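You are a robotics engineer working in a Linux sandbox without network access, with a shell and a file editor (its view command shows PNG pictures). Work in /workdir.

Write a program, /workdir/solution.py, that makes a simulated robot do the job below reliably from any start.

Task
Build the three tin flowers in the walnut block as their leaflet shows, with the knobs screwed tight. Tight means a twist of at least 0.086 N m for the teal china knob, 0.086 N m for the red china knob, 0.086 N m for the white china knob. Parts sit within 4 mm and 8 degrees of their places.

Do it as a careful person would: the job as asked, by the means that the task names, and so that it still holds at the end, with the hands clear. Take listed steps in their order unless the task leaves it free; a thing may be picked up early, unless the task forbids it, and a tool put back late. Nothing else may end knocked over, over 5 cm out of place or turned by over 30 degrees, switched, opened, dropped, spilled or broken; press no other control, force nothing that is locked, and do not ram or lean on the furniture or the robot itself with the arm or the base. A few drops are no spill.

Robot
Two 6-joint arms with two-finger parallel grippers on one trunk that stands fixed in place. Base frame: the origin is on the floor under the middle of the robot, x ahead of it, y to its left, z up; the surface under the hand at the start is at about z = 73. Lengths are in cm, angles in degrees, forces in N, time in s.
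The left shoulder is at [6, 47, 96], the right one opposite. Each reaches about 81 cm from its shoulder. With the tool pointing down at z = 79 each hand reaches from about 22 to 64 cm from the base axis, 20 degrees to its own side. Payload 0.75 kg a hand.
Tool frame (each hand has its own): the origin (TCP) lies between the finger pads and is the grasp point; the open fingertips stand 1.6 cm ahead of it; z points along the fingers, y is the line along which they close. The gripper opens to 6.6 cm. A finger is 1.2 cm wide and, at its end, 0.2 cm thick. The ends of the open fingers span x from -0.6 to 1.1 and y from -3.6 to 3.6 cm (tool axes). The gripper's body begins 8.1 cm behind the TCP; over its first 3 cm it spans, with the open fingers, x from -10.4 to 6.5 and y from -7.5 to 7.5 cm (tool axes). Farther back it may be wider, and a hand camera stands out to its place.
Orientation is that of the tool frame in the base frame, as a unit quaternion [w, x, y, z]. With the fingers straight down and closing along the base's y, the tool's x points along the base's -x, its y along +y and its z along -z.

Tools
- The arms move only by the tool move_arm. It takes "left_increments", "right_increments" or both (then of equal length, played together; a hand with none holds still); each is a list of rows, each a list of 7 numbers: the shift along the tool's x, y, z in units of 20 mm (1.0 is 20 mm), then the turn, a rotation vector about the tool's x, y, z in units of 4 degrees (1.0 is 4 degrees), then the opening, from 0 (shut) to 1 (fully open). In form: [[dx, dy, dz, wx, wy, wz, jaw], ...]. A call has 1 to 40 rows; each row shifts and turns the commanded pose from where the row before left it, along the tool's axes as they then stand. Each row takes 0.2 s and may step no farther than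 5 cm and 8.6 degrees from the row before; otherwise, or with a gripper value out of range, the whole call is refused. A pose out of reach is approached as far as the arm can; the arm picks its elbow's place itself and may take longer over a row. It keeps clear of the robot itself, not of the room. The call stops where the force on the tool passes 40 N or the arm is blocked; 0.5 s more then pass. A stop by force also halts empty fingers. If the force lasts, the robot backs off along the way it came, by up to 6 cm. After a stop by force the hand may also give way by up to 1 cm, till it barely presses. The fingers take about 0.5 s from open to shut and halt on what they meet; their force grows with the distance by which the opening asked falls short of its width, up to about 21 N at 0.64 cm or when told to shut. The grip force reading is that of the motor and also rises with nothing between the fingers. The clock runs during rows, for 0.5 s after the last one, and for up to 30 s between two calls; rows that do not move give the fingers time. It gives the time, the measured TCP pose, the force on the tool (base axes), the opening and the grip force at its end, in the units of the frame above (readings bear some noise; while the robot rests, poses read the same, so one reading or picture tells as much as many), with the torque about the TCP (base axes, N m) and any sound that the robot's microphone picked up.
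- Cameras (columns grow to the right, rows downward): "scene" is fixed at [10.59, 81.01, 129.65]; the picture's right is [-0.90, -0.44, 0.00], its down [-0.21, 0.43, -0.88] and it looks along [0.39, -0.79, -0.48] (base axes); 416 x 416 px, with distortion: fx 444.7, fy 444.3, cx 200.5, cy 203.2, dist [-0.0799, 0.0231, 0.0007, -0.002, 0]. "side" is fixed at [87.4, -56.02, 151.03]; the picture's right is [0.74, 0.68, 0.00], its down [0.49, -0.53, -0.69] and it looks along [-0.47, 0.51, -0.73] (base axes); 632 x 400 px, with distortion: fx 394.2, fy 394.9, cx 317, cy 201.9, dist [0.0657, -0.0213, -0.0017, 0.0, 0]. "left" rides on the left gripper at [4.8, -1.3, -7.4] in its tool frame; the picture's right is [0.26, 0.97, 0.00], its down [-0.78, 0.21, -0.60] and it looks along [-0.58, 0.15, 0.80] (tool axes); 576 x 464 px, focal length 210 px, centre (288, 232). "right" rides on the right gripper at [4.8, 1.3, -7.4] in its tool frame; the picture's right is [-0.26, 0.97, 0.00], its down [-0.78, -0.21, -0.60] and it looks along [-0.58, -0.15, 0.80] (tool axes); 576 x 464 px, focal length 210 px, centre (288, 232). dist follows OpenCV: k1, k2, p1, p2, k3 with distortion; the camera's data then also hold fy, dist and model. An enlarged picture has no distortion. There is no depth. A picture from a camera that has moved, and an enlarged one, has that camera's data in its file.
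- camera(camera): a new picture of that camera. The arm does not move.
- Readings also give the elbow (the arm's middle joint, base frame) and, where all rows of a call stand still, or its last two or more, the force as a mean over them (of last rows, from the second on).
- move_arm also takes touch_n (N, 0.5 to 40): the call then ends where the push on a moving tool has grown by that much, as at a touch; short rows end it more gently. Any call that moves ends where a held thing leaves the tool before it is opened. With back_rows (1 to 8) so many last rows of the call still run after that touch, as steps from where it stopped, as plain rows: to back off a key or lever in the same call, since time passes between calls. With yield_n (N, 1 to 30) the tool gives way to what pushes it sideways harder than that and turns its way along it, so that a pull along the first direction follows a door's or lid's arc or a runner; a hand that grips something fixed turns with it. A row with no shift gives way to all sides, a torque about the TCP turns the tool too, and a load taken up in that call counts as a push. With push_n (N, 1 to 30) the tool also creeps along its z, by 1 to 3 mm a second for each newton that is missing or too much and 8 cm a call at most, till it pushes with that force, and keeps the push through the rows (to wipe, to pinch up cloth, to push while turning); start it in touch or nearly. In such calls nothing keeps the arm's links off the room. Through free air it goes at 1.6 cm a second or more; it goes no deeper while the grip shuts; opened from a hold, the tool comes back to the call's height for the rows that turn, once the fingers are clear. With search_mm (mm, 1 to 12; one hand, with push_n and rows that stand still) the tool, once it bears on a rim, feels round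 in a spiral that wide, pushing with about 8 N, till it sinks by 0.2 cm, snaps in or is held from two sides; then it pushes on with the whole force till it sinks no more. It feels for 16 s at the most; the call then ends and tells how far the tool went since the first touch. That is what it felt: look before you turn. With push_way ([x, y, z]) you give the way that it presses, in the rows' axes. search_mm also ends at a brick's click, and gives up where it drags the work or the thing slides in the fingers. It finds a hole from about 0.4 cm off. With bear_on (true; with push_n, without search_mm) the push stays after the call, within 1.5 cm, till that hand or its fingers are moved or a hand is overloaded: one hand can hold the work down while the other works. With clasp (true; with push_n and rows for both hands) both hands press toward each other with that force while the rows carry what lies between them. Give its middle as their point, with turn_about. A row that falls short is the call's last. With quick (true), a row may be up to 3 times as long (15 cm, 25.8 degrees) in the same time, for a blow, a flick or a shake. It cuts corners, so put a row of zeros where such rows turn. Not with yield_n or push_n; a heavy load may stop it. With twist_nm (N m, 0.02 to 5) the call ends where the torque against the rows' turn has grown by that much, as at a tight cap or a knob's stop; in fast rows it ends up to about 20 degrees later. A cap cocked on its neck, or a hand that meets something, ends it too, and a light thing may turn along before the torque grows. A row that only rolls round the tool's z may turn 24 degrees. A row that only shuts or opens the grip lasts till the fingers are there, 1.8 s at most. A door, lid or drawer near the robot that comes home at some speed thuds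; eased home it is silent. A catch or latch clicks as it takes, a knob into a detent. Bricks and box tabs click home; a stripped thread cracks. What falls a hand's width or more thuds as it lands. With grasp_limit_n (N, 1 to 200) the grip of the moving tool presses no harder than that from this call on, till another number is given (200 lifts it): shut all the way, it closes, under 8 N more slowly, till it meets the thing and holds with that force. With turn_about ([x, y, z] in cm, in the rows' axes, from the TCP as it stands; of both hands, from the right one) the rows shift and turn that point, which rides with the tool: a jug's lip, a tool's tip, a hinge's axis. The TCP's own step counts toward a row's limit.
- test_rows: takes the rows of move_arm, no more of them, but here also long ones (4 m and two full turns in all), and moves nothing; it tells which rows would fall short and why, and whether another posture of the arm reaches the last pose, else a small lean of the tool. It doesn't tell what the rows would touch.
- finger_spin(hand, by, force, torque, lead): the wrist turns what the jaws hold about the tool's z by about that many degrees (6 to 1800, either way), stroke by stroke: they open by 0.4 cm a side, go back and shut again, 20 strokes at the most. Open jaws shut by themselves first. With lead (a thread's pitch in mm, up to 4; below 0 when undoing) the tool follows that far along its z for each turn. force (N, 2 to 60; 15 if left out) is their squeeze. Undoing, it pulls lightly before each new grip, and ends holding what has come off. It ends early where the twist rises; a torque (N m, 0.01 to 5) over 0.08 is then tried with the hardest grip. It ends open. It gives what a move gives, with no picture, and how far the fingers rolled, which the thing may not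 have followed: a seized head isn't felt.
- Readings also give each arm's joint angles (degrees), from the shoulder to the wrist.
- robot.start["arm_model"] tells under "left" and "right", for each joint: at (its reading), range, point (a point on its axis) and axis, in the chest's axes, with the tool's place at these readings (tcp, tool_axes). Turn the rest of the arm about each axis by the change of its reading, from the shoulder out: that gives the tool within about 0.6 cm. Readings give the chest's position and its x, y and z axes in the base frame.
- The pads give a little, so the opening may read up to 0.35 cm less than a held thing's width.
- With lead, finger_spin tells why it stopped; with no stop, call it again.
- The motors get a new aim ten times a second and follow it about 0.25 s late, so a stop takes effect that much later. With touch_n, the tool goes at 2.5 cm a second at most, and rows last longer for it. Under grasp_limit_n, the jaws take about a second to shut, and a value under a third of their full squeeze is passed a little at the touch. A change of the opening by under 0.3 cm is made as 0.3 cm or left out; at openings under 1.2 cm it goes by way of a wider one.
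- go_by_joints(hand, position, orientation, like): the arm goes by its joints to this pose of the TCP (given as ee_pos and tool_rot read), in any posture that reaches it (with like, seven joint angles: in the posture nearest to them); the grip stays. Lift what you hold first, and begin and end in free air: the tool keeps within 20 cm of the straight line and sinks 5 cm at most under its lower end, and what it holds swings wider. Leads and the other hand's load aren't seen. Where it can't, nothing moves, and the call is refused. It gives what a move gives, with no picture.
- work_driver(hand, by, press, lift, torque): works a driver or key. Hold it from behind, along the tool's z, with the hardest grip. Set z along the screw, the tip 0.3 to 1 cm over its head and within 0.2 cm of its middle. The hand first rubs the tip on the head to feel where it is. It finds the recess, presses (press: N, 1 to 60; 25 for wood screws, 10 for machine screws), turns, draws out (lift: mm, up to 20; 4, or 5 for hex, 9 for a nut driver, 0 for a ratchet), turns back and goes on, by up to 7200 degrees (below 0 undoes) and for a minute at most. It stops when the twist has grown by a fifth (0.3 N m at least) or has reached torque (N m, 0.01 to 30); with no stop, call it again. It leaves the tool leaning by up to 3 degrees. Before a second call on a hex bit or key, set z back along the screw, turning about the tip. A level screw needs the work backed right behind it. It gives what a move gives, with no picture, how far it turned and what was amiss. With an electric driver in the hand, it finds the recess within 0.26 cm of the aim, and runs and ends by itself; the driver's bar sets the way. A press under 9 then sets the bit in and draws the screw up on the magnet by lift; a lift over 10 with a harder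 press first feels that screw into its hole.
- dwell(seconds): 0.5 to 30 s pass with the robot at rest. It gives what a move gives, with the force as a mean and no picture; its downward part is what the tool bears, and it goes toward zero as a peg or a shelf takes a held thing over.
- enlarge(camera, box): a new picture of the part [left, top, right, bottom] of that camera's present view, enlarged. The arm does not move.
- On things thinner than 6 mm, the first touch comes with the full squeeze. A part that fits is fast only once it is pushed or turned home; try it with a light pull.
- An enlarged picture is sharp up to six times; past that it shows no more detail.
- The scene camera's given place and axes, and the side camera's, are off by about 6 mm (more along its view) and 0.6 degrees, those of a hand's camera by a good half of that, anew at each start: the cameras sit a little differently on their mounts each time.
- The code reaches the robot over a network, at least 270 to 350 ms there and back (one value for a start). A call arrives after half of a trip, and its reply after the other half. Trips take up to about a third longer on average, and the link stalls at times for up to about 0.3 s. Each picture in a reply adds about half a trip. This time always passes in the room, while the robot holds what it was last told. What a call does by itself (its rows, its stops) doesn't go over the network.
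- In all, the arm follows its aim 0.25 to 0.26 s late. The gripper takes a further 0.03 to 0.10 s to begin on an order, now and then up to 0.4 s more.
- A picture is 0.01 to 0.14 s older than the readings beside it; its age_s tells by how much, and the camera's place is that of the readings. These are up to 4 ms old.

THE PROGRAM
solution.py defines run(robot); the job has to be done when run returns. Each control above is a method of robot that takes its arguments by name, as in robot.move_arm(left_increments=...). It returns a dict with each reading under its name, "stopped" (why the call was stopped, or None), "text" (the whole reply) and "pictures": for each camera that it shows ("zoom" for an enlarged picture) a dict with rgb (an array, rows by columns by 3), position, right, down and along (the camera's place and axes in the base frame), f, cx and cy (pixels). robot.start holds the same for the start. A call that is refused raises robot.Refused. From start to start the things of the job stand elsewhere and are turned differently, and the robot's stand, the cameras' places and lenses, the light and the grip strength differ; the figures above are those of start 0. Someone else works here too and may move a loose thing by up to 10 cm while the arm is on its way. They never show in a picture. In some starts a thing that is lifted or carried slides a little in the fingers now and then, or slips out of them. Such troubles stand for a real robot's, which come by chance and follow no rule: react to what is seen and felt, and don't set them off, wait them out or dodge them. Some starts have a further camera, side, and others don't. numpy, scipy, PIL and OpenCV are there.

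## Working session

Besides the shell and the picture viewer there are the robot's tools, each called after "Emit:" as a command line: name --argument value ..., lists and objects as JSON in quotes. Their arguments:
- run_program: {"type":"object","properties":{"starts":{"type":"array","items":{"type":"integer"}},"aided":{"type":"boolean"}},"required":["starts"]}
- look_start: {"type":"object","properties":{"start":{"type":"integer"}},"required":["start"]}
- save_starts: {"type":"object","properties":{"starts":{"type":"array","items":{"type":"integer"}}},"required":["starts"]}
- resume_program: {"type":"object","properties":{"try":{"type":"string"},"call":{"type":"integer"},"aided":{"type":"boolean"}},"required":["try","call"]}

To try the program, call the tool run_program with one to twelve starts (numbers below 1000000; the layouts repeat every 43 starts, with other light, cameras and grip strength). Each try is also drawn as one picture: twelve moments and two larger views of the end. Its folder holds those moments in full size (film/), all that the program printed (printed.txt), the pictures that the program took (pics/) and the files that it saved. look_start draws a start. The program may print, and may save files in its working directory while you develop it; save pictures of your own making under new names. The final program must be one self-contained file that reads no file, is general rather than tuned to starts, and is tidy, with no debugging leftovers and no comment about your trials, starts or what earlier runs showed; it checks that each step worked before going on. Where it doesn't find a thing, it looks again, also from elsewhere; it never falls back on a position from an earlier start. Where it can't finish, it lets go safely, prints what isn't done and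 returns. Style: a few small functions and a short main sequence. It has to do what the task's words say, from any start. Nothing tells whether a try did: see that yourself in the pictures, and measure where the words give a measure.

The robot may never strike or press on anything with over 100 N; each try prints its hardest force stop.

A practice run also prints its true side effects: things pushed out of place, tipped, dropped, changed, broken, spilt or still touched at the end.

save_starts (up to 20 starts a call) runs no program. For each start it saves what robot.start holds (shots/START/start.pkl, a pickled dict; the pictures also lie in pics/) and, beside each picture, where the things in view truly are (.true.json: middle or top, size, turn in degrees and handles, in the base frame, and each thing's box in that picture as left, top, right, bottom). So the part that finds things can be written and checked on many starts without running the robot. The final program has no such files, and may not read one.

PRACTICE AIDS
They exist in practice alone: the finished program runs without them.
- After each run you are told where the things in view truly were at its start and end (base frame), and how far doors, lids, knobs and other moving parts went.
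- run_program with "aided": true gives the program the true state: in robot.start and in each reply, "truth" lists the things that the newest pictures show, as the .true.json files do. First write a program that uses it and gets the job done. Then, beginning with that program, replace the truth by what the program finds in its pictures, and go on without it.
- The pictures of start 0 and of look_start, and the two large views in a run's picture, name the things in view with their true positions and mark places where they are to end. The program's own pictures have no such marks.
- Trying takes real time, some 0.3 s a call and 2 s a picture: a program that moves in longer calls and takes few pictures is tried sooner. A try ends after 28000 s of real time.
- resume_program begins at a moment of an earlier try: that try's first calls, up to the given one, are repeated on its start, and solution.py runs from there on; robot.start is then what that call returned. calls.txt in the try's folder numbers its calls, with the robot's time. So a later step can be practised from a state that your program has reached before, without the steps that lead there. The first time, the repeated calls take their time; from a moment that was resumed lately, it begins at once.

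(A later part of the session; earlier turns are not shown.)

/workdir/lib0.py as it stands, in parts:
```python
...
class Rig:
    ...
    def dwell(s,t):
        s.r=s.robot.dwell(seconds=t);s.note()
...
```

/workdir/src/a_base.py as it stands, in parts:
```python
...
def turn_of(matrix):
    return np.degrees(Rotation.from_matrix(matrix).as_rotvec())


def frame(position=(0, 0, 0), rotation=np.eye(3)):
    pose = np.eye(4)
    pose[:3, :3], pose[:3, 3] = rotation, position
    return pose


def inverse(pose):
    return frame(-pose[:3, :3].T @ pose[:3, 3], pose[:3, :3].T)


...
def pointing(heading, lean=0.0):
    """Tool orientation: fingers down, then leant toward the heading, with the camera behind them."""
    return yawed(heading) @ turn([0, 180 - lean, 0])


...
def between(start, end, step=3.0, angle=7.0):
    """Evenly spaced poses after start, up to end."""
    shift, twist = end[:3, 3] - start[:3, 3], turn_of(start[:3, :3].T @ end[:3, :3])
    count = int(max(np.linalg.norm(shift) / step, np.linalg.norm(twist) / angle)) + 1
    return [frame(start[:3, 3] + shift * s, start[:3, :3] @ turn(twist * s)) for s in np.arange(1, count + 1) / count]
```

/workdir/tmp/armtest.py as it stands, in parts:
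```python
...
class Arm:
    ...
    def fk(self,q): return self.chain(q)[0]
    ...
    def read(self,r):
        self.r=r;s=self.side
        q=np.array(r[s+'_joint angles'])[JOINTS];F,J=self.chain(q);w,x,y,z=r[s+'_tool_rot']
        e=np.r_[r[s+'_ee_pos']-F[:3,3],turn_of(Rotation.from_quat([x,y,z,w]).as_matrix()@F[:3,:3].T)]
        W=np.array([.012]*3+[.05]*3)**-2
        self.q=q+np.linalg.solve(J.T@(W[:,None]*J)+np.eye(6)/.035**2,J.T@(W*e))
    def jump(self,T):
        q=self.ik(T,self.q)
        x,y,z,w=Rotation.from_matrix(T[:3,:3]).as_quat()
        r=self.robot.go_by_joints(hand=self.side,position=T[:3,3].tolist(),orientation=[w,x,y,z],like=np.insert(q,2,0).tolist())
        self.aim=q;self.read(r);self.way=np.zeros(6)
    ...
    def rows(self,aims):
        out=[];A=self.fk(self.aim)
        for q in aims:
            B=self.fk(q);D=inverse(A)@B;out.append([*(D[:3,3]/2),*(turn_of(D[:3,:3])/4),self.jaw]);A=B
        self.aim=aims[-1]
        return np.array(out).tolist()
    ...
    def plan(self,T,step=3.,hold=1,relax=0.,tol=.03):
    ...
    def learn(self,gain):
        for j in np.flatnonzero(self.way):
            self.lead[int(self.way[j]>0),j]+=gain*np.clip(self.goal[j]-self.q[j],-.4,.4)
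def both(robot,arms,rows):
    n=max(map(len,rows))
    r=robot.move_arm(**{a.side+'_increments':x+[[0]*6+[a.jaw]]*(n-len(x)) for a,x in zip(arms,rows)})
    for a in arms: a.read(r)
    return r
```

View /workdir/tmp/a.png

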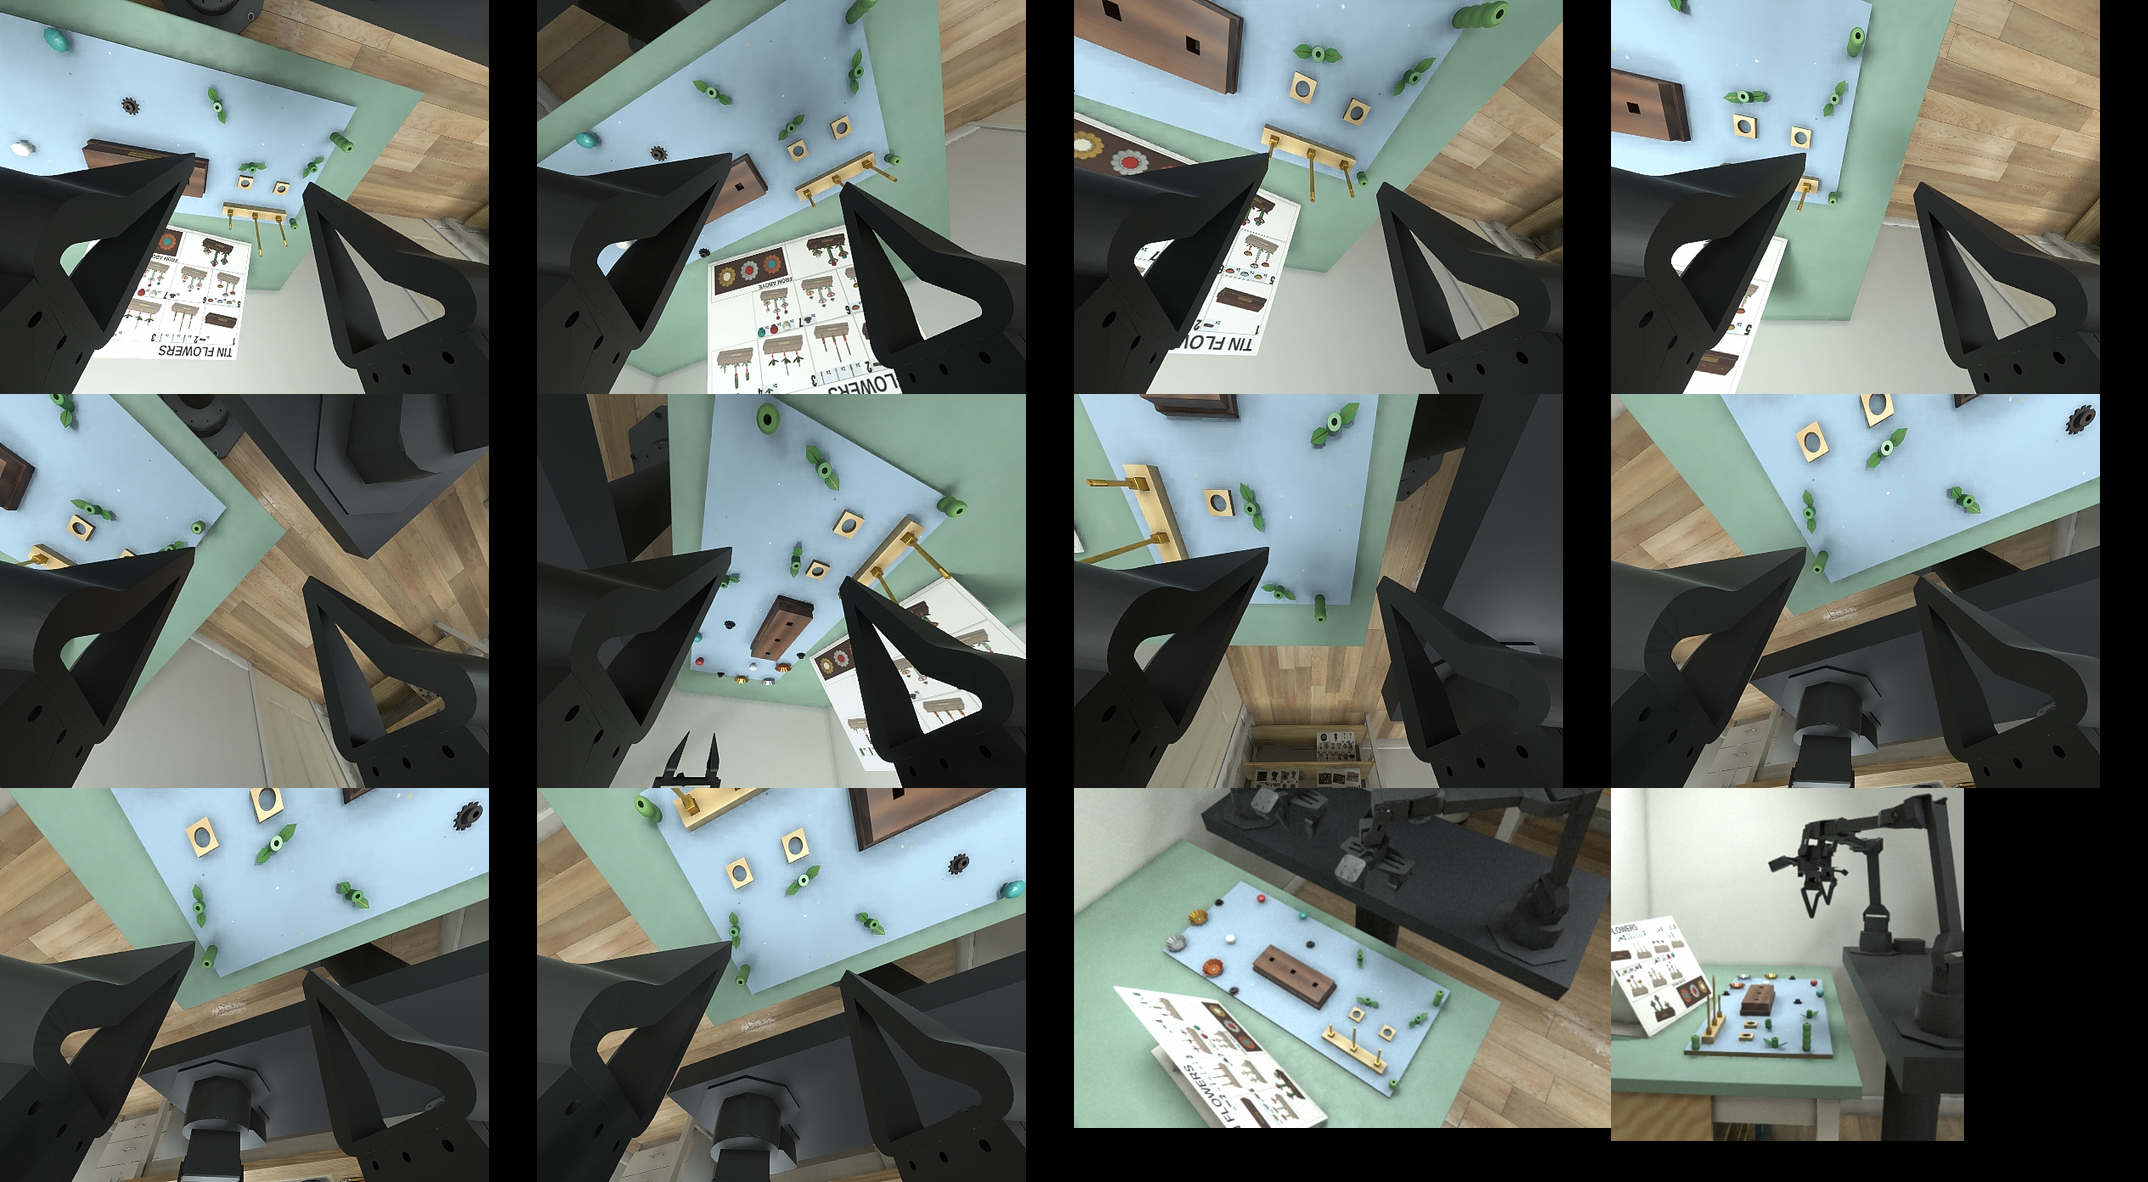

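```bash
cd /workdir
python3 - <<'E'
s=open('tmp/armtest.py').read()
s=s.replace("""            B=self.fk(q);D=inverse(A)@B;out.append([*(D[:3,3]/2),*(turn_of(D[:3,:3])/4),self.jaw]);A=B
""","""            for B in between(A,self.fk(q),4.9,8.4):
                D=inverse(A)@B;out.append([*(D[:3,3]/2),*(turn_of(D[:3,:3])/4),self.jaw]);A=B
""")
open('tmp/armtest.py','w').write(s)
E
cat > solution.py <<'E'
exec(open('/workdir/tmp/armtest.py').read())
np.set_printoptions(precision=2,suppress=True,linewidth=200)
def run(robot):
    arms=[Arm(robot,'left'),Arm(robot,'right')];log=[];rng=np.random.default_rng(0)
    def P(s,x,y,z,h,l): return frame([x,s*y,z],pointing(s*h,l))
    for a,s in zip(arms,(1,-1)): a.jump(P(s,35,16,95,0,0))
    for hold,relax in((0,0),(2,0),(2,.6),(3,1.)):
      print('== hold',hold,'relax',relax)
      for i in range(6):
        T=[P(s,rng.uniform(32,40),rng.uniform(12,20),rng.uniform(88,94),rng.uniform(-40,40),0) for s in(1,-1)]
        out=[[],[]]
        for k in range(4):
            r=both(robot,arms,[a.plan(t,hold=hold,relax=relax) for a,t in zip(arms,T)])
            for a,t,o in zip(arms,T,out):
                log.append((hold,relax,i,k,a.side,a.q0,a.goal,a.aim,a.way,a.q,a.lead.copy(),r['t']))
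                a.learn(.4 if k==0 else .7);o.append(a.fk(a.q)[:3,3]-t[:3,3])
        for k in range(2):
          r=robot.dwell(seconds=2)
          for a,t,o in zip(arms,T,out): a.read(r);o.append(a.fk(a.q)[:3,3]-t[:3,3]);log.append((hold,relax,i,4+k,a.side,a.q0,a.goal,a.aim,a.way,a.q,a.lead.copy(),r['t']))
        print(*[np.linalg.norm(o,axis=1) for o in out])
      print(arms[0].lead,arms[1].lead,sep='\n')
    pickle.dump(log,open('log.pkl','wb'))
E
```

```text
(no output)
```

Emit:
run_program --starts '[3,2]'

```text
start 3: the program ran to its end; ended at 314 s after 146 calls; force stops 0; side effects: none; picture: runs/008_start3/film.png
truly, at the start (base frame, cm): walnut block middle [47.5, 0.0, 76.1], turned -90.0 degrees; middle stem middle [56.0, 31.0, 79.7], turned -90.0 degrees; leaf sleeve middle [43.0, 20.5, 75.3], turned 106.0 degrees; short green spindle middle [57.9, 36.3, 75.8], turned 104.0 degrees; copper tart tin middle [57.2, -20.4, 74.8], turned -151.0 degrees; dark pinion middle [35.9, -3.1, 74.8], turned -168.0 degrees; tall stem middle [56.0, 24.5, 81.3], turned -90.0 degrees; leaf sleeve middle [40.4, 33.7, 75.3], turned 157.0 degrees; long green spindle middle [33.3, 35.4, 77.4], turned -15.0 degrees; silver tart tin middle [56.7, -34.9, 74.8], turned -32.0 degrees; dark pinion middle [59.4, -11.1, 74.8], turned 89.0 degrees; short stem middle [56.0, 18.0, 78.1], turned -90.0 degrees; leaf sleeve middle [32.5, 11.6, 75.3], turned 33.0 degrees; brass tart tin middle [46.5, -36.5, 74.8], turned -95.0 degrees; dark pinion middle [38.5, -36.1, 74.8], turned 104.0 degrees; teal china knob middle [28.9, -10.9, 75.3], turned 10.0 degrees
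truly, at the end (base frame, cm): walnut block middle [47.5, 0.0, 76.1], turned -90.0 degrees; middle stem middle [56.0, 31.0, 79.7], turned -90.0 degrees; leaf sleeve middle [43.0, 20.5, 75.3], turned 106.0 degrees; short green spindle middle [57.9, 36.3, 75.8], turned 104.0 degrees; copper tart tin middle [57.2, -20.4, 74.8], turned -151.0 degrees; dark pinion middle [35.9, -3.1, 74.8], turned -168.0 degrees; tall stem middle [56.0, 24.5, 81.3], turned -90.0 degrees; leaf sleeve middle [40.4, 33.7, 75.3], turned 157.0 degrees; long green spindle middle [33.3, 35.4, 77.4], turned -15.0 degrees; silver tart tin middle [56.7, -34.9, 74.8], turned -32.0 degrees; dark pinion middle [59.4, -11.1, 74.8], turned 89.0 degrees; short stem middle [56.0, 18.0, 78.1], turned -90.0 degrees; leaf sleeve middle [32.5, 11.6, 75.3], turned 33.0 degrees; brass tart tin middle [46.5, -36.5, 74.8], turned -95.0 degrees; dark pinion middle [38.5, -36.1, 74.8], turned 104.0 degrees; teal china knob middle [28.9, -10.9, 75.3], turned 10.0 degrees
== hold 0 relax 0
[0.9  0.52 0.82 0.71 0.54 0.41] [0.97 0.93 0.58 0.29 0.15 0.08]
[0.24 0.15 0.08 0.08 0.22 0.33] [0.4  0.33 0.22 0.16 0.31 0.42]
[0.52 0.13 0.06 0.15 0.21 0.25] [0.15 0.06 0.39 0.16 0.19 0.28]
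[0.08 0.18 0.18 0.1  0.13 0.22] [0.24 0.06 0.12 0.07 0.04 0.08]
[0.2  0.19 0.13 0.08 0.12 0.2 ] [0.12 0.05 0.1  0.1  0.18 0.19]
[0.32 0.1  0.14 0.32 0.4  0.49] [0.06 0.11 0.08 0.07 0.23 0.28]
[[-0.15 -2.64 -0.73 -0.08 -0.1  -0.17]
 [ 0.15 -0.11  0.12  0.1   0.27 -0.07]]
[[-0.13 -2.32 -0.77 -0.15 -0.04 -0.14]
 [ 0.22 -0.24 -0.1   0.12  0.04  0.02]]
== hold 2 relax 0
[0.21 0.29 0.1  0.2  0.21 0.23] [0.06 0.1  0.09 0.09 0.09 0.16]
[0.17 0.14 0.14 0.05 0.08 0.13] [0.1  0.1  0.1  0.08 0.04 0.09]
[0.13 0.13 0.05 0.09 0.1  0.14] [0.22 0.05 0.1  0.05 0.08 0.1 ]
[0.11 0.14 0.05 0.02 0.06 0.1 ] [0.21 0.11 0.02 0.16 0.21 0.24]
[0.22 0.11 0.02 0.06 0.08 0.07] [0.09 0.08 0.09 0.08 0.07 0.07]
[0.09 0.03 0.07 0.06 0.08 0.1 ] [0.23 0.09 0.04 0.07 0.08 0.11]
[[-0.19 -2.41 -0.73 -0.13 -0.31 -0.31]
 [ 0.11 -0.3   0.07  0.03  0.03  0.08]]
[[-0.15 -2.22 -0.69 -0.1  -0.04 -0.06]
 [ 0.17 -0.26 -0.06  0.11  0.14  0.27]]
== hold 2 relax 0.6
[0.11 0.04 0.06 0.01 0.04 0.04] [0.14 0.07 0.09 0.08 0.06 0.05]
[0.17 0.13 0.04 0.12 0.12 0.13] [0.06 0.08 0.05 0.06 0.07 0.08]
[0.14 0.16 0.14 0.08 0.08 0.09] [0.23 0.06 0.04 0.08 0.07 0.07]
[0.12 0.05 0.04 0.05 0.05 0.06] [0.12 0.08 0.12 0.08 0.06 0.06]
[0.18 0.21 0.2  0.2  0.16 0.13] [0.14 0.05 0.05 0.03 0.03 0.04]
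[0.13 0.1  0.06 0.06 0.1  0.18] [0.08 0.06 0.04 0.09 0.07 0.05]
[[-0.19 -2.49 -0.76  0.05 -0.19 -0.45]
 [ 0.09 -0.16  0.14  0.04  0.16  0.08]]
[[-0.21 -2.28 -0.59 -0.03 -0.26 -0.29]
 [ 0.19 -0.21 -0.17  0.05  0.14  0.11]]
== hold 3 relax 1.0
[0.07 0.03 0.14 0.08 0.12 0.15] [0.12 0.08 0.05 0.05 0.05 0.06]
[0.13 0.06 0.06 0.05 0.05 0.07] [0.18 0.09 0.08 0.05 0.04 0.03]
[0.16 0.06 0.13 0.09 0.05 0.05] [0.13 0.08 0.2  0.15 0.08 0.05]
[0.13 0.08 0.06 0.04 0.04 0.07] [0.15 0.06 0.14 0.05 0.07 0.08]
[0.14 0.03 0.03 0.02 0.01 0.02] [0.06 0.09 0.11 0.09 0.07 0.04]
[0.14 0.13 0.07 0.06 0.1  0.14] [0.17 0.1  0.03 0.04 0.05 0.07]
[[-0.11 -2.4  -0.48 -0.08 -0.14 -0.27]
 [ 0.19 -0.2   0.07  0.14  0.03  0.06]]
[[-0.2  -2.28 -0.71  0.   -0.11 -0.37]
 [ 0.09 -0.18 -0.11  0.05  0.14 -0.01]]

start 2: the program ran to its end; ended at 313 s after 146 calls; force stops 0; side effects: none; picture: runs/008_start2/film.png
truly, at the start (base frame, cm): walnut block middle [42.4, -4.9, 76.1], turned -89.0 degrees; middle stem middle [50.6, 26.2, 79.7], turned -89.0 degrees; leaf sleeve middle [37.7, 24.6, 75.3], turned 97.0 degrees; short green spindle middle [48.0, 30.3, 75.8], turned -139.0 degrees; copper tart tin middle [52.0, -33.9, 74.8], turned 1.0 degrees; dark pinion middle [52.9, -12.6, 74.8], turned -57.0 degrees; tall stem middle [50.7, 19.7, 81.3], turned -89.0 degrees; leaf sleeve middle [28.5, -2.9, 75.3], turned 22.0 degrees; long green spindle middle [50.0, 6.9, 77.4], turned 144.0 degrees; silver tart tin middle [26.9, -13.4, 74.8], turned 160.0 degrees; dark pinion middle [34.0, -8.8, 74.8], turned 140.0 degrees; short stem middle [50.7, 13.2, 78.1], turned -89.0 degrees; leaf sleeve middle [28.1, 30.5, 75.3], turned -106.0 degrees; brass tart tin middle [42.1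, -30.6, 74.8], turned -166.0 degrees; dark pinion middle [39.9, -21.1, 74.8], turned -153.0 degrees; teal china knob middle [42.8, -38.7, 75.3], turned 85.0 degrees
truly, at the end (base frame, cm): walnut block middle [42.4, -4.9, 76.1], turned -89.0 degrees; middle stem middle [50.6, 26.2, 79.7], turned -89.0 degrees; leaf sleeve middle [37.7, 24.6, 75.3], turned 97.0 degrees; short green spindle middle [48.0, 30.3, 75.8], turned -139.0 degrees; copper tart tin middle [52.0, -33.9, 74.8], turned 1.0 degrees; dark pinion middle [52.9, -12.6, 74.8], turned -57.0 degrees; tall stem middle [50.7, 19.7, 81.3], turned -89.0 degrees; leaf sleeve middle [28.5, -2.9, 75.3], turned 22.0 degrees; long green spindle middle [50.0, 6.9, 77.4], turned 144.0 degrees; silver tart tin middle [26.9, -13.4, 74.8], turned 160.0 degrees; dark pinion middle [34.0, -8.8, 74.8], turned 140.0 degrees; short stem middle [50.7, 13.2, 78.1], turned -89.0 degrees; leaf sleeve middle [28.1, 30.5, 75.3], turned -106.0 degrees; brass tart tin middle [42.1, -30.6, 74.8], turned -166.0 degrees; dark pinion middle [39.9, -21.1, 74.8], turned -153.0 degrees; teal china knob middle [42.8, -38.7, 75.3], turned 85.0 degrees
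== hold 0 relax 0
[0.92 0.63 0.8  0.61 0.44 0.31] [0.98 0.98 0.65 0.32 0.15 0.06]
[0.07 0.09 0.16 0.04 0.13 0.2 ] [0.46 0.23 0.18 0.36 0.32 0.29]
[0.61 0.13 0.09 0.48 0.48 0.52] [0.12 0.13 0.12 0.16 0.11 0.11]
[0.11 0.15 0.04 0.44 0.43 0.41] [0.11 0.13 0.09 0.2  0.19 0.18]
[0.06 0.1  0.08 0.13 0.1  0.14] [0.15 0.08 0.11 0.2  0.32 0.37]
[0.18 0.13 0.12 0.04 0.06 0.11] [0.13 0.31 0.08 0.2  0.29 0.33]
[[-0.17 -2.49 -0.72 -0.08 -0.24 -0.25]
 [ 0.08 -0.5   0.13  0.15  0.03  0.14]]
[[-0.16 -2.41 -0.94 -0.07 -0.03 -0.04]
 [ 0.07 -0.4   0.1   0.06  0.5   0.04]]
== hold 2 relax 0
[0.15 0.09 0.05 0.03 0.05 0.08] [0.24 0.25 0.09 0.1  0.11 0.12]
[0.16 0.1  0.06 0.09 0.09 0.12] [0.11 0.22 0.11 0.06 0.14 0.17]
[0.05 0.04 0.02 0.04 0.05 0.06] [0.25 0.05 0.18 0.05 0.21 0.32]
[0.11 0.11 0.06 0.08 0.12 0.16] [0.16 0.1  0.07 0.09 0.12 0.13]
[0.19 0.04 0.09 0.09 0.06 0.05] [0.07 0.06 0.05 0.06 0.04 0.06]
[0.12 0.11 0.11 0.04 0.09 0.12] [0.22 0.11 0.06 0.14 0.15 0.18]
[[-0.04 -2.41 -0.75  0.02 -0.02  0.16]
 [ 0.12 -0.43  0.06  0.08  0.24  0.18]]
[[-0.19 -2.32 -0.75  0.06 -0.06 -0.21]
 [ 0.08 -0.35  0.08  0.07  0.24  0.12]]
== hold 2 relax 0.6
[0.09 0.06 0.05 0.11 0.11 0.14] [0.11 0.18 0.04 0.1  0.1  0.1 ]
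[0.16 0.04 0.04 0.06 0.03 0.03] [0.08 0.16 0.13 0.17 0.16 0.13]
[0.14 0.08 0.07 0.05 0.06 0.08] [0.33 0.14 0.03 0.05 0.07 0.12]
[0.27 0.14 0.09 0.03 0.04 0.06] [0.11 0.21 0.15 0.1  0.09 0.1 ]
[0.18 0.05 0.12 0.22 0.21 0.21] [0.09 0.17 0.1  0.06 0.08 0.09]
[0.16 0.13 0.08 0.06 0.05 0.04] [0.11 0.13 0.07 0.03 0.03 0.05]
[[-0.2  -2.36 -0.72 -0.05 -0.27 -0.3 ]
 [ 0.21 -0.29  0.16 -0.01  0.28  0.05]]
[[-0.07 -2.38 -0.86  0.01 -0.05 -0.18]
 [ 0.04 -0.12 -0.01  0.17  0.21 -0.09]]
== hold 3 relax 1.0
[0.13 0.11 0.14 0.06 0.06 0.07] [0.11 0.1  0.07 0.05 0.08 0.12]
[0.18 0.07 0.16 0.17 0.14 0.11] [0.26 0.13 0.04 0.04 0.05 0.06]
[0.15 0.04 0.02 0.06 0.09 0.1 ] [0.09 0.03 0.02 0.03 0.04 0.06]
[0.2  0.09 0.1  0.1  0.08 0.08] [0.24 0.03 0.03 0.05 0.04 0.02]
[0.16 0.05 0.2  0.16 0.18 0.21] [0.24 0.06 0.1  0.12 0.13 0.12]
[0.08 0.06 0.05 0.06 0.07 0.09] [0.1  0.15 0.07 0.09 0.09 0.1 ]
[[-0.04 -2.57 -0.54  0.03 -0.07 -0.  ]
 [ 0.22 -0.31  0.05 -0.09  0.23  0.46]]
[[-0.02 -2.44 -0.79  0.09 -0.33 -0.22]
 [ 0.04 -0.2   0.19  0.06  0.03  0.2 ]]
```

```bash
cd /workdir && cat > tmp/an3.py <<'E'
import pickle,numpy as np
np.set_printoptions(precision=2,suppress=True,linewidth=220,floatmode='fixed',sign=' ')
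L=pickle.load(open('runs/008_start3/log.pkl','rb'))
prev=None
for hold,relax,i,k,side,q0,goal,aim,way,q,lead,t in L:
    if side!='left' or not((hold,relax) in((2,0),(3,1.)) and i>1): continue
    print(hold,i,k,'%.1f'%t,'want',np.clip(goal-q0,-9,9) if k<4 else ' '*37,'moved',np.clip(q-(q0 if k<4 else prev),-9,9),'aim-q',aim-q,'err',q-goal)
    prev=q
E
python3 tmp/an3.py
```

```text
2 2 0 100.4 want [ 2.18  0.06  0.44 -0.03 -0.68  9.00] moved [ 2.14  0.12  0.47 -0.20 -0.50  9.00] aim-q [ 0.06 -0.21  0.16  0.01 -0.32 -0.05] err [-0.04  0.06  0.03 -0.16  0.18 -0.18]
2 2 1 101.8 want [ 0.04 -0.06 -0.03  0.16 -0.18  0.18] moved [ 0.01 -0.19 -0.06  0.41 -0.19 -0.19] aim-q [ 0.07 -2.24 -0.72 -0.08 -0.20  0.22] err [-0.03 -0.13 -0.03  0.25 -0.01 -0.38]
2 2 2 103.3 want [ 0.03  0.13  0.03 -0.25  0.01  0.38] moved [-0.01  0.17  0.01 -0.20 -0.09  0.48] aim-q [-0.04 -0.21  0.20 -0.12  0.06 -0.00] err [-0.03  0.04 -0.02  0.04 -0.10  0.11]
2 2 3 104.8 want [ 0.03 -0.04  0.02 -0.04  0.10 -0.11] moved [ 0.01 -0.04  0.06 -0.08  0.30 -0.49] aim-q [ 0.08 -2.27 -0.30 -0.08 -0.07  0.29] err [-0.02 -0.00  0.03 -0.03  0.20 -0.38]
2 2 4 107.6 want                                       moved [-0.00 -0.09 -0.05 -0.02  0.02  0.00] aim-q [ 0.08 -2.19 -0.25 -0.06 -0.09  0.28] err [-0.02 -0.09 -0.01 -0.05  0.22 -0.38]
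2 2 5 110.5 want                                       moved [ 0.00 -0.08 -0.01  0.02 -0.01 -0.00] aim-q [ 0.08 -2.10 -0.25 -0.08 -0.07  0.29] err [-0.02 -0.17 -0.02 -0.03  0.21 -0.38]
2 3 0 113.3 want [-3.37 -2.62  0.40  0.01  2.24 -9.00] moved [-3.41 -2.51  0.38 -0.03  2.02 -9.00] aim-q [-0.17 -2.35  0.21  0.00  0.21 -0.28] err [-0.04  0.10 -0.02 -0.05 -0.22  0.45]
2 3 1 114.8 want [ 0.04 -0.10  0.02  0.05  0.22 -0.45] moved [ 0.02 -0.07 -0.01 -0.03  0.65 -0.13] aim-q [ 0.09 -2.33 -0.24  0.07 -0.35 -0.30] err [-0.01  0.04 -0.02 -0.07  0.43  0.32]
2 3 2 116.3 want [ 0.01 -0.04  0.02  0.07 -0.43 -0.32] moved [-0.01 -0.03 -0.04  0.25 -0.29 -0.59] aim-q [-0.02 -2.32 -0.20 -0.13 -0.34  0.07] err [-0.03  0.00 -0.06  0.18  0.14 -0.28]
2 3 3 117.7 want [ 0.03 -0.00  0.06 -0.18 -0.14  0.28] moved [-0.02 -0.05  0.14 -0.11 -0.21  0.32] aim-q [-0.00 -1.19  0.12 -0.16 -0.23 -0.02] err [-0.05 -0.05  0.08  0.07 -0.07  0.04]
2 3 4 120.6 want                                       moved [ 0.01 -0.03  0.11  0.01 -0.08  0.00] aim-q [-0.02 -1.17  0.00 -0.16 -0.15 -0.02] err [-0.04 -0.08  0.19  0.07 -0.15  0.05]
2 3 5 123.4 want                                       moved [-0.03 -0.01  0.06  0.01 -0.03 -0.01] aim-q [ 0.02 -1.15 -0.06 -0.18 -0.12 -0.01] err [-0.07 -0.09  0.26  0.09 -0.18  0.04]
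2 4 0 126.1 want [ 1.30  7.54 -9.00 -0.07  4.52  9.00] moved [ 1.23  7.44 -9.00 -0.03  4.01  9.00] aim-q [ 0.15 -0.22 -0.70 -0.18  0.31  0.12] err [-0.07 -0.10 -0.02  0.05 -0.51 -0.12]
2 4 1 127.6 want [ 0.07  0.10  0.02 -0.05  0.51  0.12] moved [ 0.05  0.16 -0.08 -0.08  0.36  0.09] aim-q [ 0.13 -0.35 -0.19 -0.12  0.11  0.08] err [-0.02  0.07 -0.10 -0.03 -0.16 -0.03]
2 4 2 129.0 want [ 0.02 -0.07  0.10  0.03  0.16  0.03] moved [ 0.02 -0.04  0.06 -0.02  0.24 -0.03] aim-q [-0.04 -2.49  0.18 -0.03 -0.02  0.08] err [ 0.00  0.02 -0.04 -0.05  0.09 -0.06]
2 4 3 130.5 want [-0.00 -0.02  0.04  0.05 -0.09  0.06] moved [-0.00 -0.04  0.08 -0.00 -0.01 -0.00] aim-q [-0.04 -1.39  0.12  0.01 -0.33  0.12] err [ 0.00 -0.01  0.05 -0.05  0.08 -0.06]
2 4 4 133.3 want                                       moved [-0.00  0.00  0.03 -0.00  0.01 -0.00] aim-q [-0.04 -1.40  0.09  0.01 -0.34  0.12] err [ 0.00 -0.01  0.08 -0.05  0.09 -0.06]
2 4 5 136.2 want                                       moved [ 0.00 -0.02 -0.00 -0.00  0.01  0.00] aim-q [-0.04 -1.38  0.09  0.01 -0.35  0.12] err [ 0.00 -0.03  0.07 -0.05  0.10 -0.06]
2 5 0 138.0 want [ 3.23 -9.00  9.00  0.06 -0.42  9.00] moved [ 3.26 -9.00  9.00  0.03 -0.57  9.00] aim-q [ 0.10 -2.08 -0.14  0.02  0.16  0.27] err [ 0.03 -0.24  0.27 -0.03 -0.15 -0.16]
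2 5 1 139.5 want [-0.03  0.24 -0.27  0.03  0.15  0.16] moved [ 0.03  0.18 -0.18  0.01  0.02  0.29] aim-q [-0.09 -0.10 -0.81 -0.04  0.20  0.04] err [ 0.06 -0.05  0.09 -0.02 -0.13  0.13]
2 5 2 140.9 want [-0.06  0.05 -0.09  0.02  0.13 -0.13] moved [-0.05  0.04 -0.16 -0.05  0.08  0.02] aim-q [-0.19 -0.11 -0.71  0.01  0.22 -0.17] err [ 0.00 -0.01 -0.07 -0.08 -0.06  0.16]
2 5 3 142.4 want [-0.00  0.01  0.07  0.08  0.06 -0.16] moved [-0.02  0.02  0.01  0.03  0.29  0.11] aim-q [-0.02 -1.17  0.09  0.05 -0.04 -0.39] err [-0.02  0.01 -0.06 -0.04  0.23  0.26]
2 5 4 145.2 want                                       moved [ 0.01 -0.01  0.04  0.00  0.01  0.00] aim-q [-0.03 -1.16  0.05  0.04 -0.05 -0.39] err [-0.01 -0.00 -0.02 -0.04  0.25  0.27]
2 5 5 148.1 want                                       moved [ 0.01 -0.01  0.02 -0.01  0.04  0.00] aim-q [-0.04 -1.15  0.03  0.05 -0.09 -0.40] err [-0.00 -0.01 -0.00 -0.05  0.29  0.27]
3 2 0 261.0 want [-0.80  4.05 -8.76 -0.06  4.76  9.00] moved [-0.96  4.08 -8.58  0.01  4.62  9.00] aim-q [ 0.12 -1.28 -0.44 -0.07  0.11 -0.17] err [-0.17  0.03  0.17  0.06 -0.14 -0.01]
3 2 1 262.9 want [ 0.17 -0.03 -0.17 -0.06  0.14  0.01] moved [ 0.06  0.00 -0.20  0.01  0.12 -0.30] aim-q [ 0.10 -1.29 -0.27 -0.10  0.01  0.14] err [-0.11  0.03 -0.03  0.08 -0.01 -0.31]
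3 2 2 264.8 want [ 0.11 -0.03  0.03 -0.08  0.01  0.31] moved [ 0.06 -0.20  0.04 -0.14  0.08  0.29] aim-q [ 0.07 -1.10 -0.30  0.01 -0.07 -0.15] err [-0.05 -0.17  0.01 -0.06  0.07 -0.03]
3 2 3 266.7 want [ 0.05  0.17 -0.01  0.06 -0.07  0.03] moved [ 0.06  0.25 -0.04  0.22  0.07 -0.36] aim-q [ 0.03 -1.29 -0.25 -0.19 -0.14  0.22] err [ 0.02  0.08 -0.03  0.16  0.14 -0.39]
3 2 4 269.5 want                                       moved [-0.01 -0.00 -0.07 -0.03  0.02  0.00] aim-q [ 0.03 -1.28 -0.18 -0.15 -0.16  0.22] err [ 0.01  0.08 -0.11  0.13  0.16 -0.38]
3 2 5 272.3 want                                       moved [-0.01 -0.05 -0.01 -0.00  0.03 -0.00] aim-q [ 0.04 -1.23 -0.17 -0.15 -0.19  0.22] err [ 0.00  0.03 -0.11  0.12  0.19 -0.39]
3 3 0 274.4 want [-4.29  4.76 -5.70 -0.13  0.83 -2.43] moved [-4.48  4.62 -5.64  0.02  0.85 -2.62] aim-q [ 0.22 -1.17 -0.34 -0.23 -0.07  0.03] err [-0.18 -0.14  0.06  0.15  0.02 -0.20]
3 3 1 276.4 want [ 0.18  0.14 -0.06 -0.15 -0.02  0.20] moved [ 0.17  0.21 -0.26 -0.22  0.11  0.11] aim-q [ 0.09 -1.35 -0.10 -0.04 -0.18 -0.04] err [-0.02  0.06 -0.20 -0.07  0.13 -0.08]
3 3 2 278.3 want [ 0.02 -0.06  0.20  0.07 -0.13  0.08] moved [-0.00 -0.15  0.29 -0.00 -0.13 -0.00] aim-q [ 0.10 -1.22 -0.31 -0.01 -0.05 -0.01] err [-0.02 -0.09  0.09 -0.08 -0.01 -0.08]
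3 3 3 280.2 want [ 0.02  0.09 -0.09  0.08  0.01  0.08] moved [ 0.03  0.08 -0.06 -0.02  0.05 -0.02] aim-q [ 0.07 -1.28 -0.28  0.04 -0.09  0.04] err [ 0.01 -0.00  0.02 -0.10  0.04 -0.11]
3 3 4 283.0 want                                       moved [ 0.01 -0.01 -0.06  0.00  0.07  0.00] aim-q [ 0.06 -1.26 -0.23  0.03 -0.16  0.04] err [ 0.02 -0.02 -0.03 -0.09  0.11 -0.11]
3 3 5 285.8 want                                       moved [ 0.00 -0.01 -0.07  0.02  0.01 -0.00] aim-q [ 0.06 -1.25 -0.16  0.02 -0.17  0.04] err [ 0.02 -0.03 -0.10 -0.08  0.12 -0.11]
3 4 0 288.3 want [-2.02 -8.84  6.70  0.07  2.16 -9.00] moved [-2.04 -8.69  6.46  0.05  2.08 -9.00] aim-q [ 0.10 -1.30 -0.03 -0.01  0.02  0.03] err [-0.02  0.15 -0.23 -0.02 -0.07 -0.06]
3 4 1 290.2 want [ 0.02 -0.15  0.23  0.02  0.07  0.06] moved [ 0.00 -0.13  0.24 -0.02  0.04  0.11] aim-q [ 0.10 -1.20 -0.22  0.02 -0.00 -0.06] err [-0.02  0.02  0.00 -0.04 -0.03  0.04]
3 4 2 292.0 want [ 0.02 -0.02 -0.00  0.04  0.03 -0.04] moved [ 0.01 -0.01 -0.00 -0.01  0.00 -0.03] aim-q [ 0.09 -1.20 -0.22  0.03  0.00 -0.04] err [-0.01  0.01  0.00 -0.05 -0.03  0.01]
3 4 3 294.1 want [ 0.01 -0.01 -0.00  0.05  0.03 -0.01] moved [ 0.01 -0.00  0.00  0.01  0.00  0.00] aim-q [ 0.08 -1.20 -0.22  0.04  0.01 -0.05] err [ 0.01  0.01  0.00 -0.05 -0.03  0.01]
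3 4 4 296.9 want                                       moved [ 0.01 -0.02 -0.01  0.01  0.01  0.00] aim-q [ 0.06 -1.18 -0.22  0.04  0.00 -0.06] err [ 0.02 -0.01 -0.00 -0.04 -0.02  0.02]
3 4 5 299.8 want                                       moved [ 0.00 -0.01 -0.00 -0.00  0.00  0.00] aim-q [ 0.06 -1.17 -0.21  0.04 -0.00 -0.06] err [ 0.02 -0.02 -0.01 -0.04 -0.01  0.02]
3 5 0 302.2 want [ 5.60  9.00 -9.00  0.05 -0.63  9.00] moved [ 5.68  9.00 -9.00  0.23 -0.43  9.00] aim-q [ 0.00 -1.33 -0.14 -0.17 -0.22  0.08] err [ 0.08 -0.02 -0.08  0.18  0.20 -0.11]
3 5 1 304.1 want [-0.08  0.02  0.08 -0.18 -0.20  0.11] moved [ 0.01 -0.02  0.08 -0.04 -0.21  0.26] aim-q [-0.03 -1.31 -0.20 -0.16 -0.05 -0.16] err [ 0.09 -0.04 -0.00  0.14 -0.01  0.14]
3 5 2 305.9 want [-0.09  0.04  0.00 -0.14  0.01 -0.14] moved [-0.12  0.03 -0.00 -0.28 -0.02 -0.07] aim-q [ 0.06 -1.34 -0.20  0.07 -0.03 -0.13] err [-0.02 -0.01 -0.01 -0.14 -0.02  0.07]
3 5 3 307.8 want [ 0.02  0.01  0.01  0.14  0.02 -0.07] moved [ 0.02 -0.01 -0.02 -0.01  0.08 -0.03] aim-q [ 0.04 -1.32 -0.18  0.12 -0.11 -0.13] err [ 0.00 -0.02 -0.03 -0.15  0.05  0.04]
3 5 4 310.6 want                                       moved [ 0.03 -0.02 -0.08 -0.02  0.03  0.01] aim-q [ 0.01 -1.30 -0.09  0.14 -0.14 -0.14] err [ 0.03 -0.04 -0.11 -0.16  0.08  0.05]
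3 5 5 313.4 want                                       moved [ 0.01 -0.00 -0.07  0.00  0.03  0.00] aim-q [ 0.00 -1.30 -0.02  0.14 -0.17 -0.14] err [ 0.04 -0.04 -0.18 -0.16  0.12  0.06]
```

```bash
cd /workdir && cat > solution.py <<'E'
exec(open('/workdir/tmp/armtest.py').read())
np.set_printoptions(precision=2,suppress=True,linewidth=200)
def run(robot):
    arms=[Arm(robot,'left'),Arm(robot,'right')];log=[]
    def P(s,x,y,z,h,l): return frame([x,s*y,z],pointing(s*h,l))
    for a,s in zip(arms,(1,-1)): a.jump(P(s,35,10,92,-20,0))
    both(robot,arms,[a.rows([a.aim+np.array([2,3,2,2,2,2])]) for a in arms])
    def step(d,hold,tag):
        r=both(robot,arms,[a.rows([a.aim+d*k]*(1+hold)) for a,k in zip(arms,(1,2))])
        log.append((tag,r['t'],[a.aim for a in arms],[a.q for a in arms],{k:v for k,v in r.items() if k!='pictures'}))
    for i in range(8): step(np.zeros(6),0,'zero')
    for i in range(20): step(np.ones(6)*.04,0,'up')
    for i in range(4): step(np.zeros(6),9,'zero10')
    for i in range(24): step(-np.ones(6)*.05,1,'down')
    for i in range(20): step(np.ones(6)*.1,3,'up3')
    pickle.dump(log,open('log.pkl','wb'))
E
```

```text
(no output)
```

Emit:
run_program --starts '[3]'

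```text
start 3: the program ran to its end; ended at 108 s after 79 calls; force stops 0; side effects: none; picture: runs/009_start3/film.png
truly, at the start (base frame, cm): walnut block middle [47.5, 0.0, 76.1], turned -90.0 degrees; middle stem middle [56.0, 31.0, 79.7], turned -90.0 degrees; leaf sleeve middle [43.0, 20.5, 75.3], turned 106.0 degrees; short green spindle middle [57.9, 36.3, 75.8], turned 104.0 degrees; copper tart tin middle [57.2, -20.4, 74.8], turned -151.0 degrees; dark pinion middle [35.9, -3.1, 74.8], turned -168.0 degrees; tall stem middle [56.0, 24.5, 81.3], turned -90.0 degrees; leaf sleeve middle [40.4, 33.7, 75.3], turned 157.0 degrees; long green spindle middle [33.3, 35.4, 77.4], turned -15.0 degrees; silver tart tin middle [56.7, -34.9, 74.8], turned -32.0 degrees; dark pinion middle [59.4, -11.1, 74.8], turned 89.0 degrees; short stem middle [56.0, 18.0, 78.1], turned -90.0 degrees; leaf sleeve middle [32.5, 11.6, 75.3], turned 33.0 degrees; brass tart tin middle [46.5, -36.5, 74.8], turned -95.0 degrees; dark pinion middle [38.5, -36.1, 74.8], turned 104.0 degrees; teal china knob middle [28.9, -10.9, 75.3], turned 10.0 degrees
truly, at the end (base frame, cm): walnut block middle [47.5, 0.0, 76.1], turned -90.0 degrees; middle stem middle [56.0, 31.0, 79.7], turned -90.0 degrees; leaf sleeve middle [43.0, 20.5, 75.3], turned 106.0 degrees; short green spindle middle [57.9, 36.3, 75.8], turned 104.0 degrees; copper tart tin middle [57.2, -20.4, 74.8], turned -151.0 degrees; dark pinion middle [35.9, -3.1, 74.8], turned -168.0 degrees; tall stem middle [56.0, 24.5, 81.3], turned -90.0 degrees; leaf sleeve middle [40.4, 33.7, 75.3], turned 157.0 degrees; long green spindle middle [33.3, 35.4, 77.4], turned -15.0 degrees; silver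 tart tin middle [56.7, -34.9, 74.8], turned -32.0 degrees; dark pinion middle [59.4, -11.1, 74.8], turned 89.0 degrees; short stem middle [56.0, 18.0, 78.1], turned -90.0 degrees; leaf sleeve middle [32.5, 11.6, 75.3], turned 33.0 degrees; brass tart tin middle [46.5, -36.5, 74.8], turned -95.0 degrees; dark pinion middle [38.5, -36.1, 74.8], turned 104.0 degrees; teal china knob middle [28.9, -10.9, 75.3], turned 10.0 degrees
```

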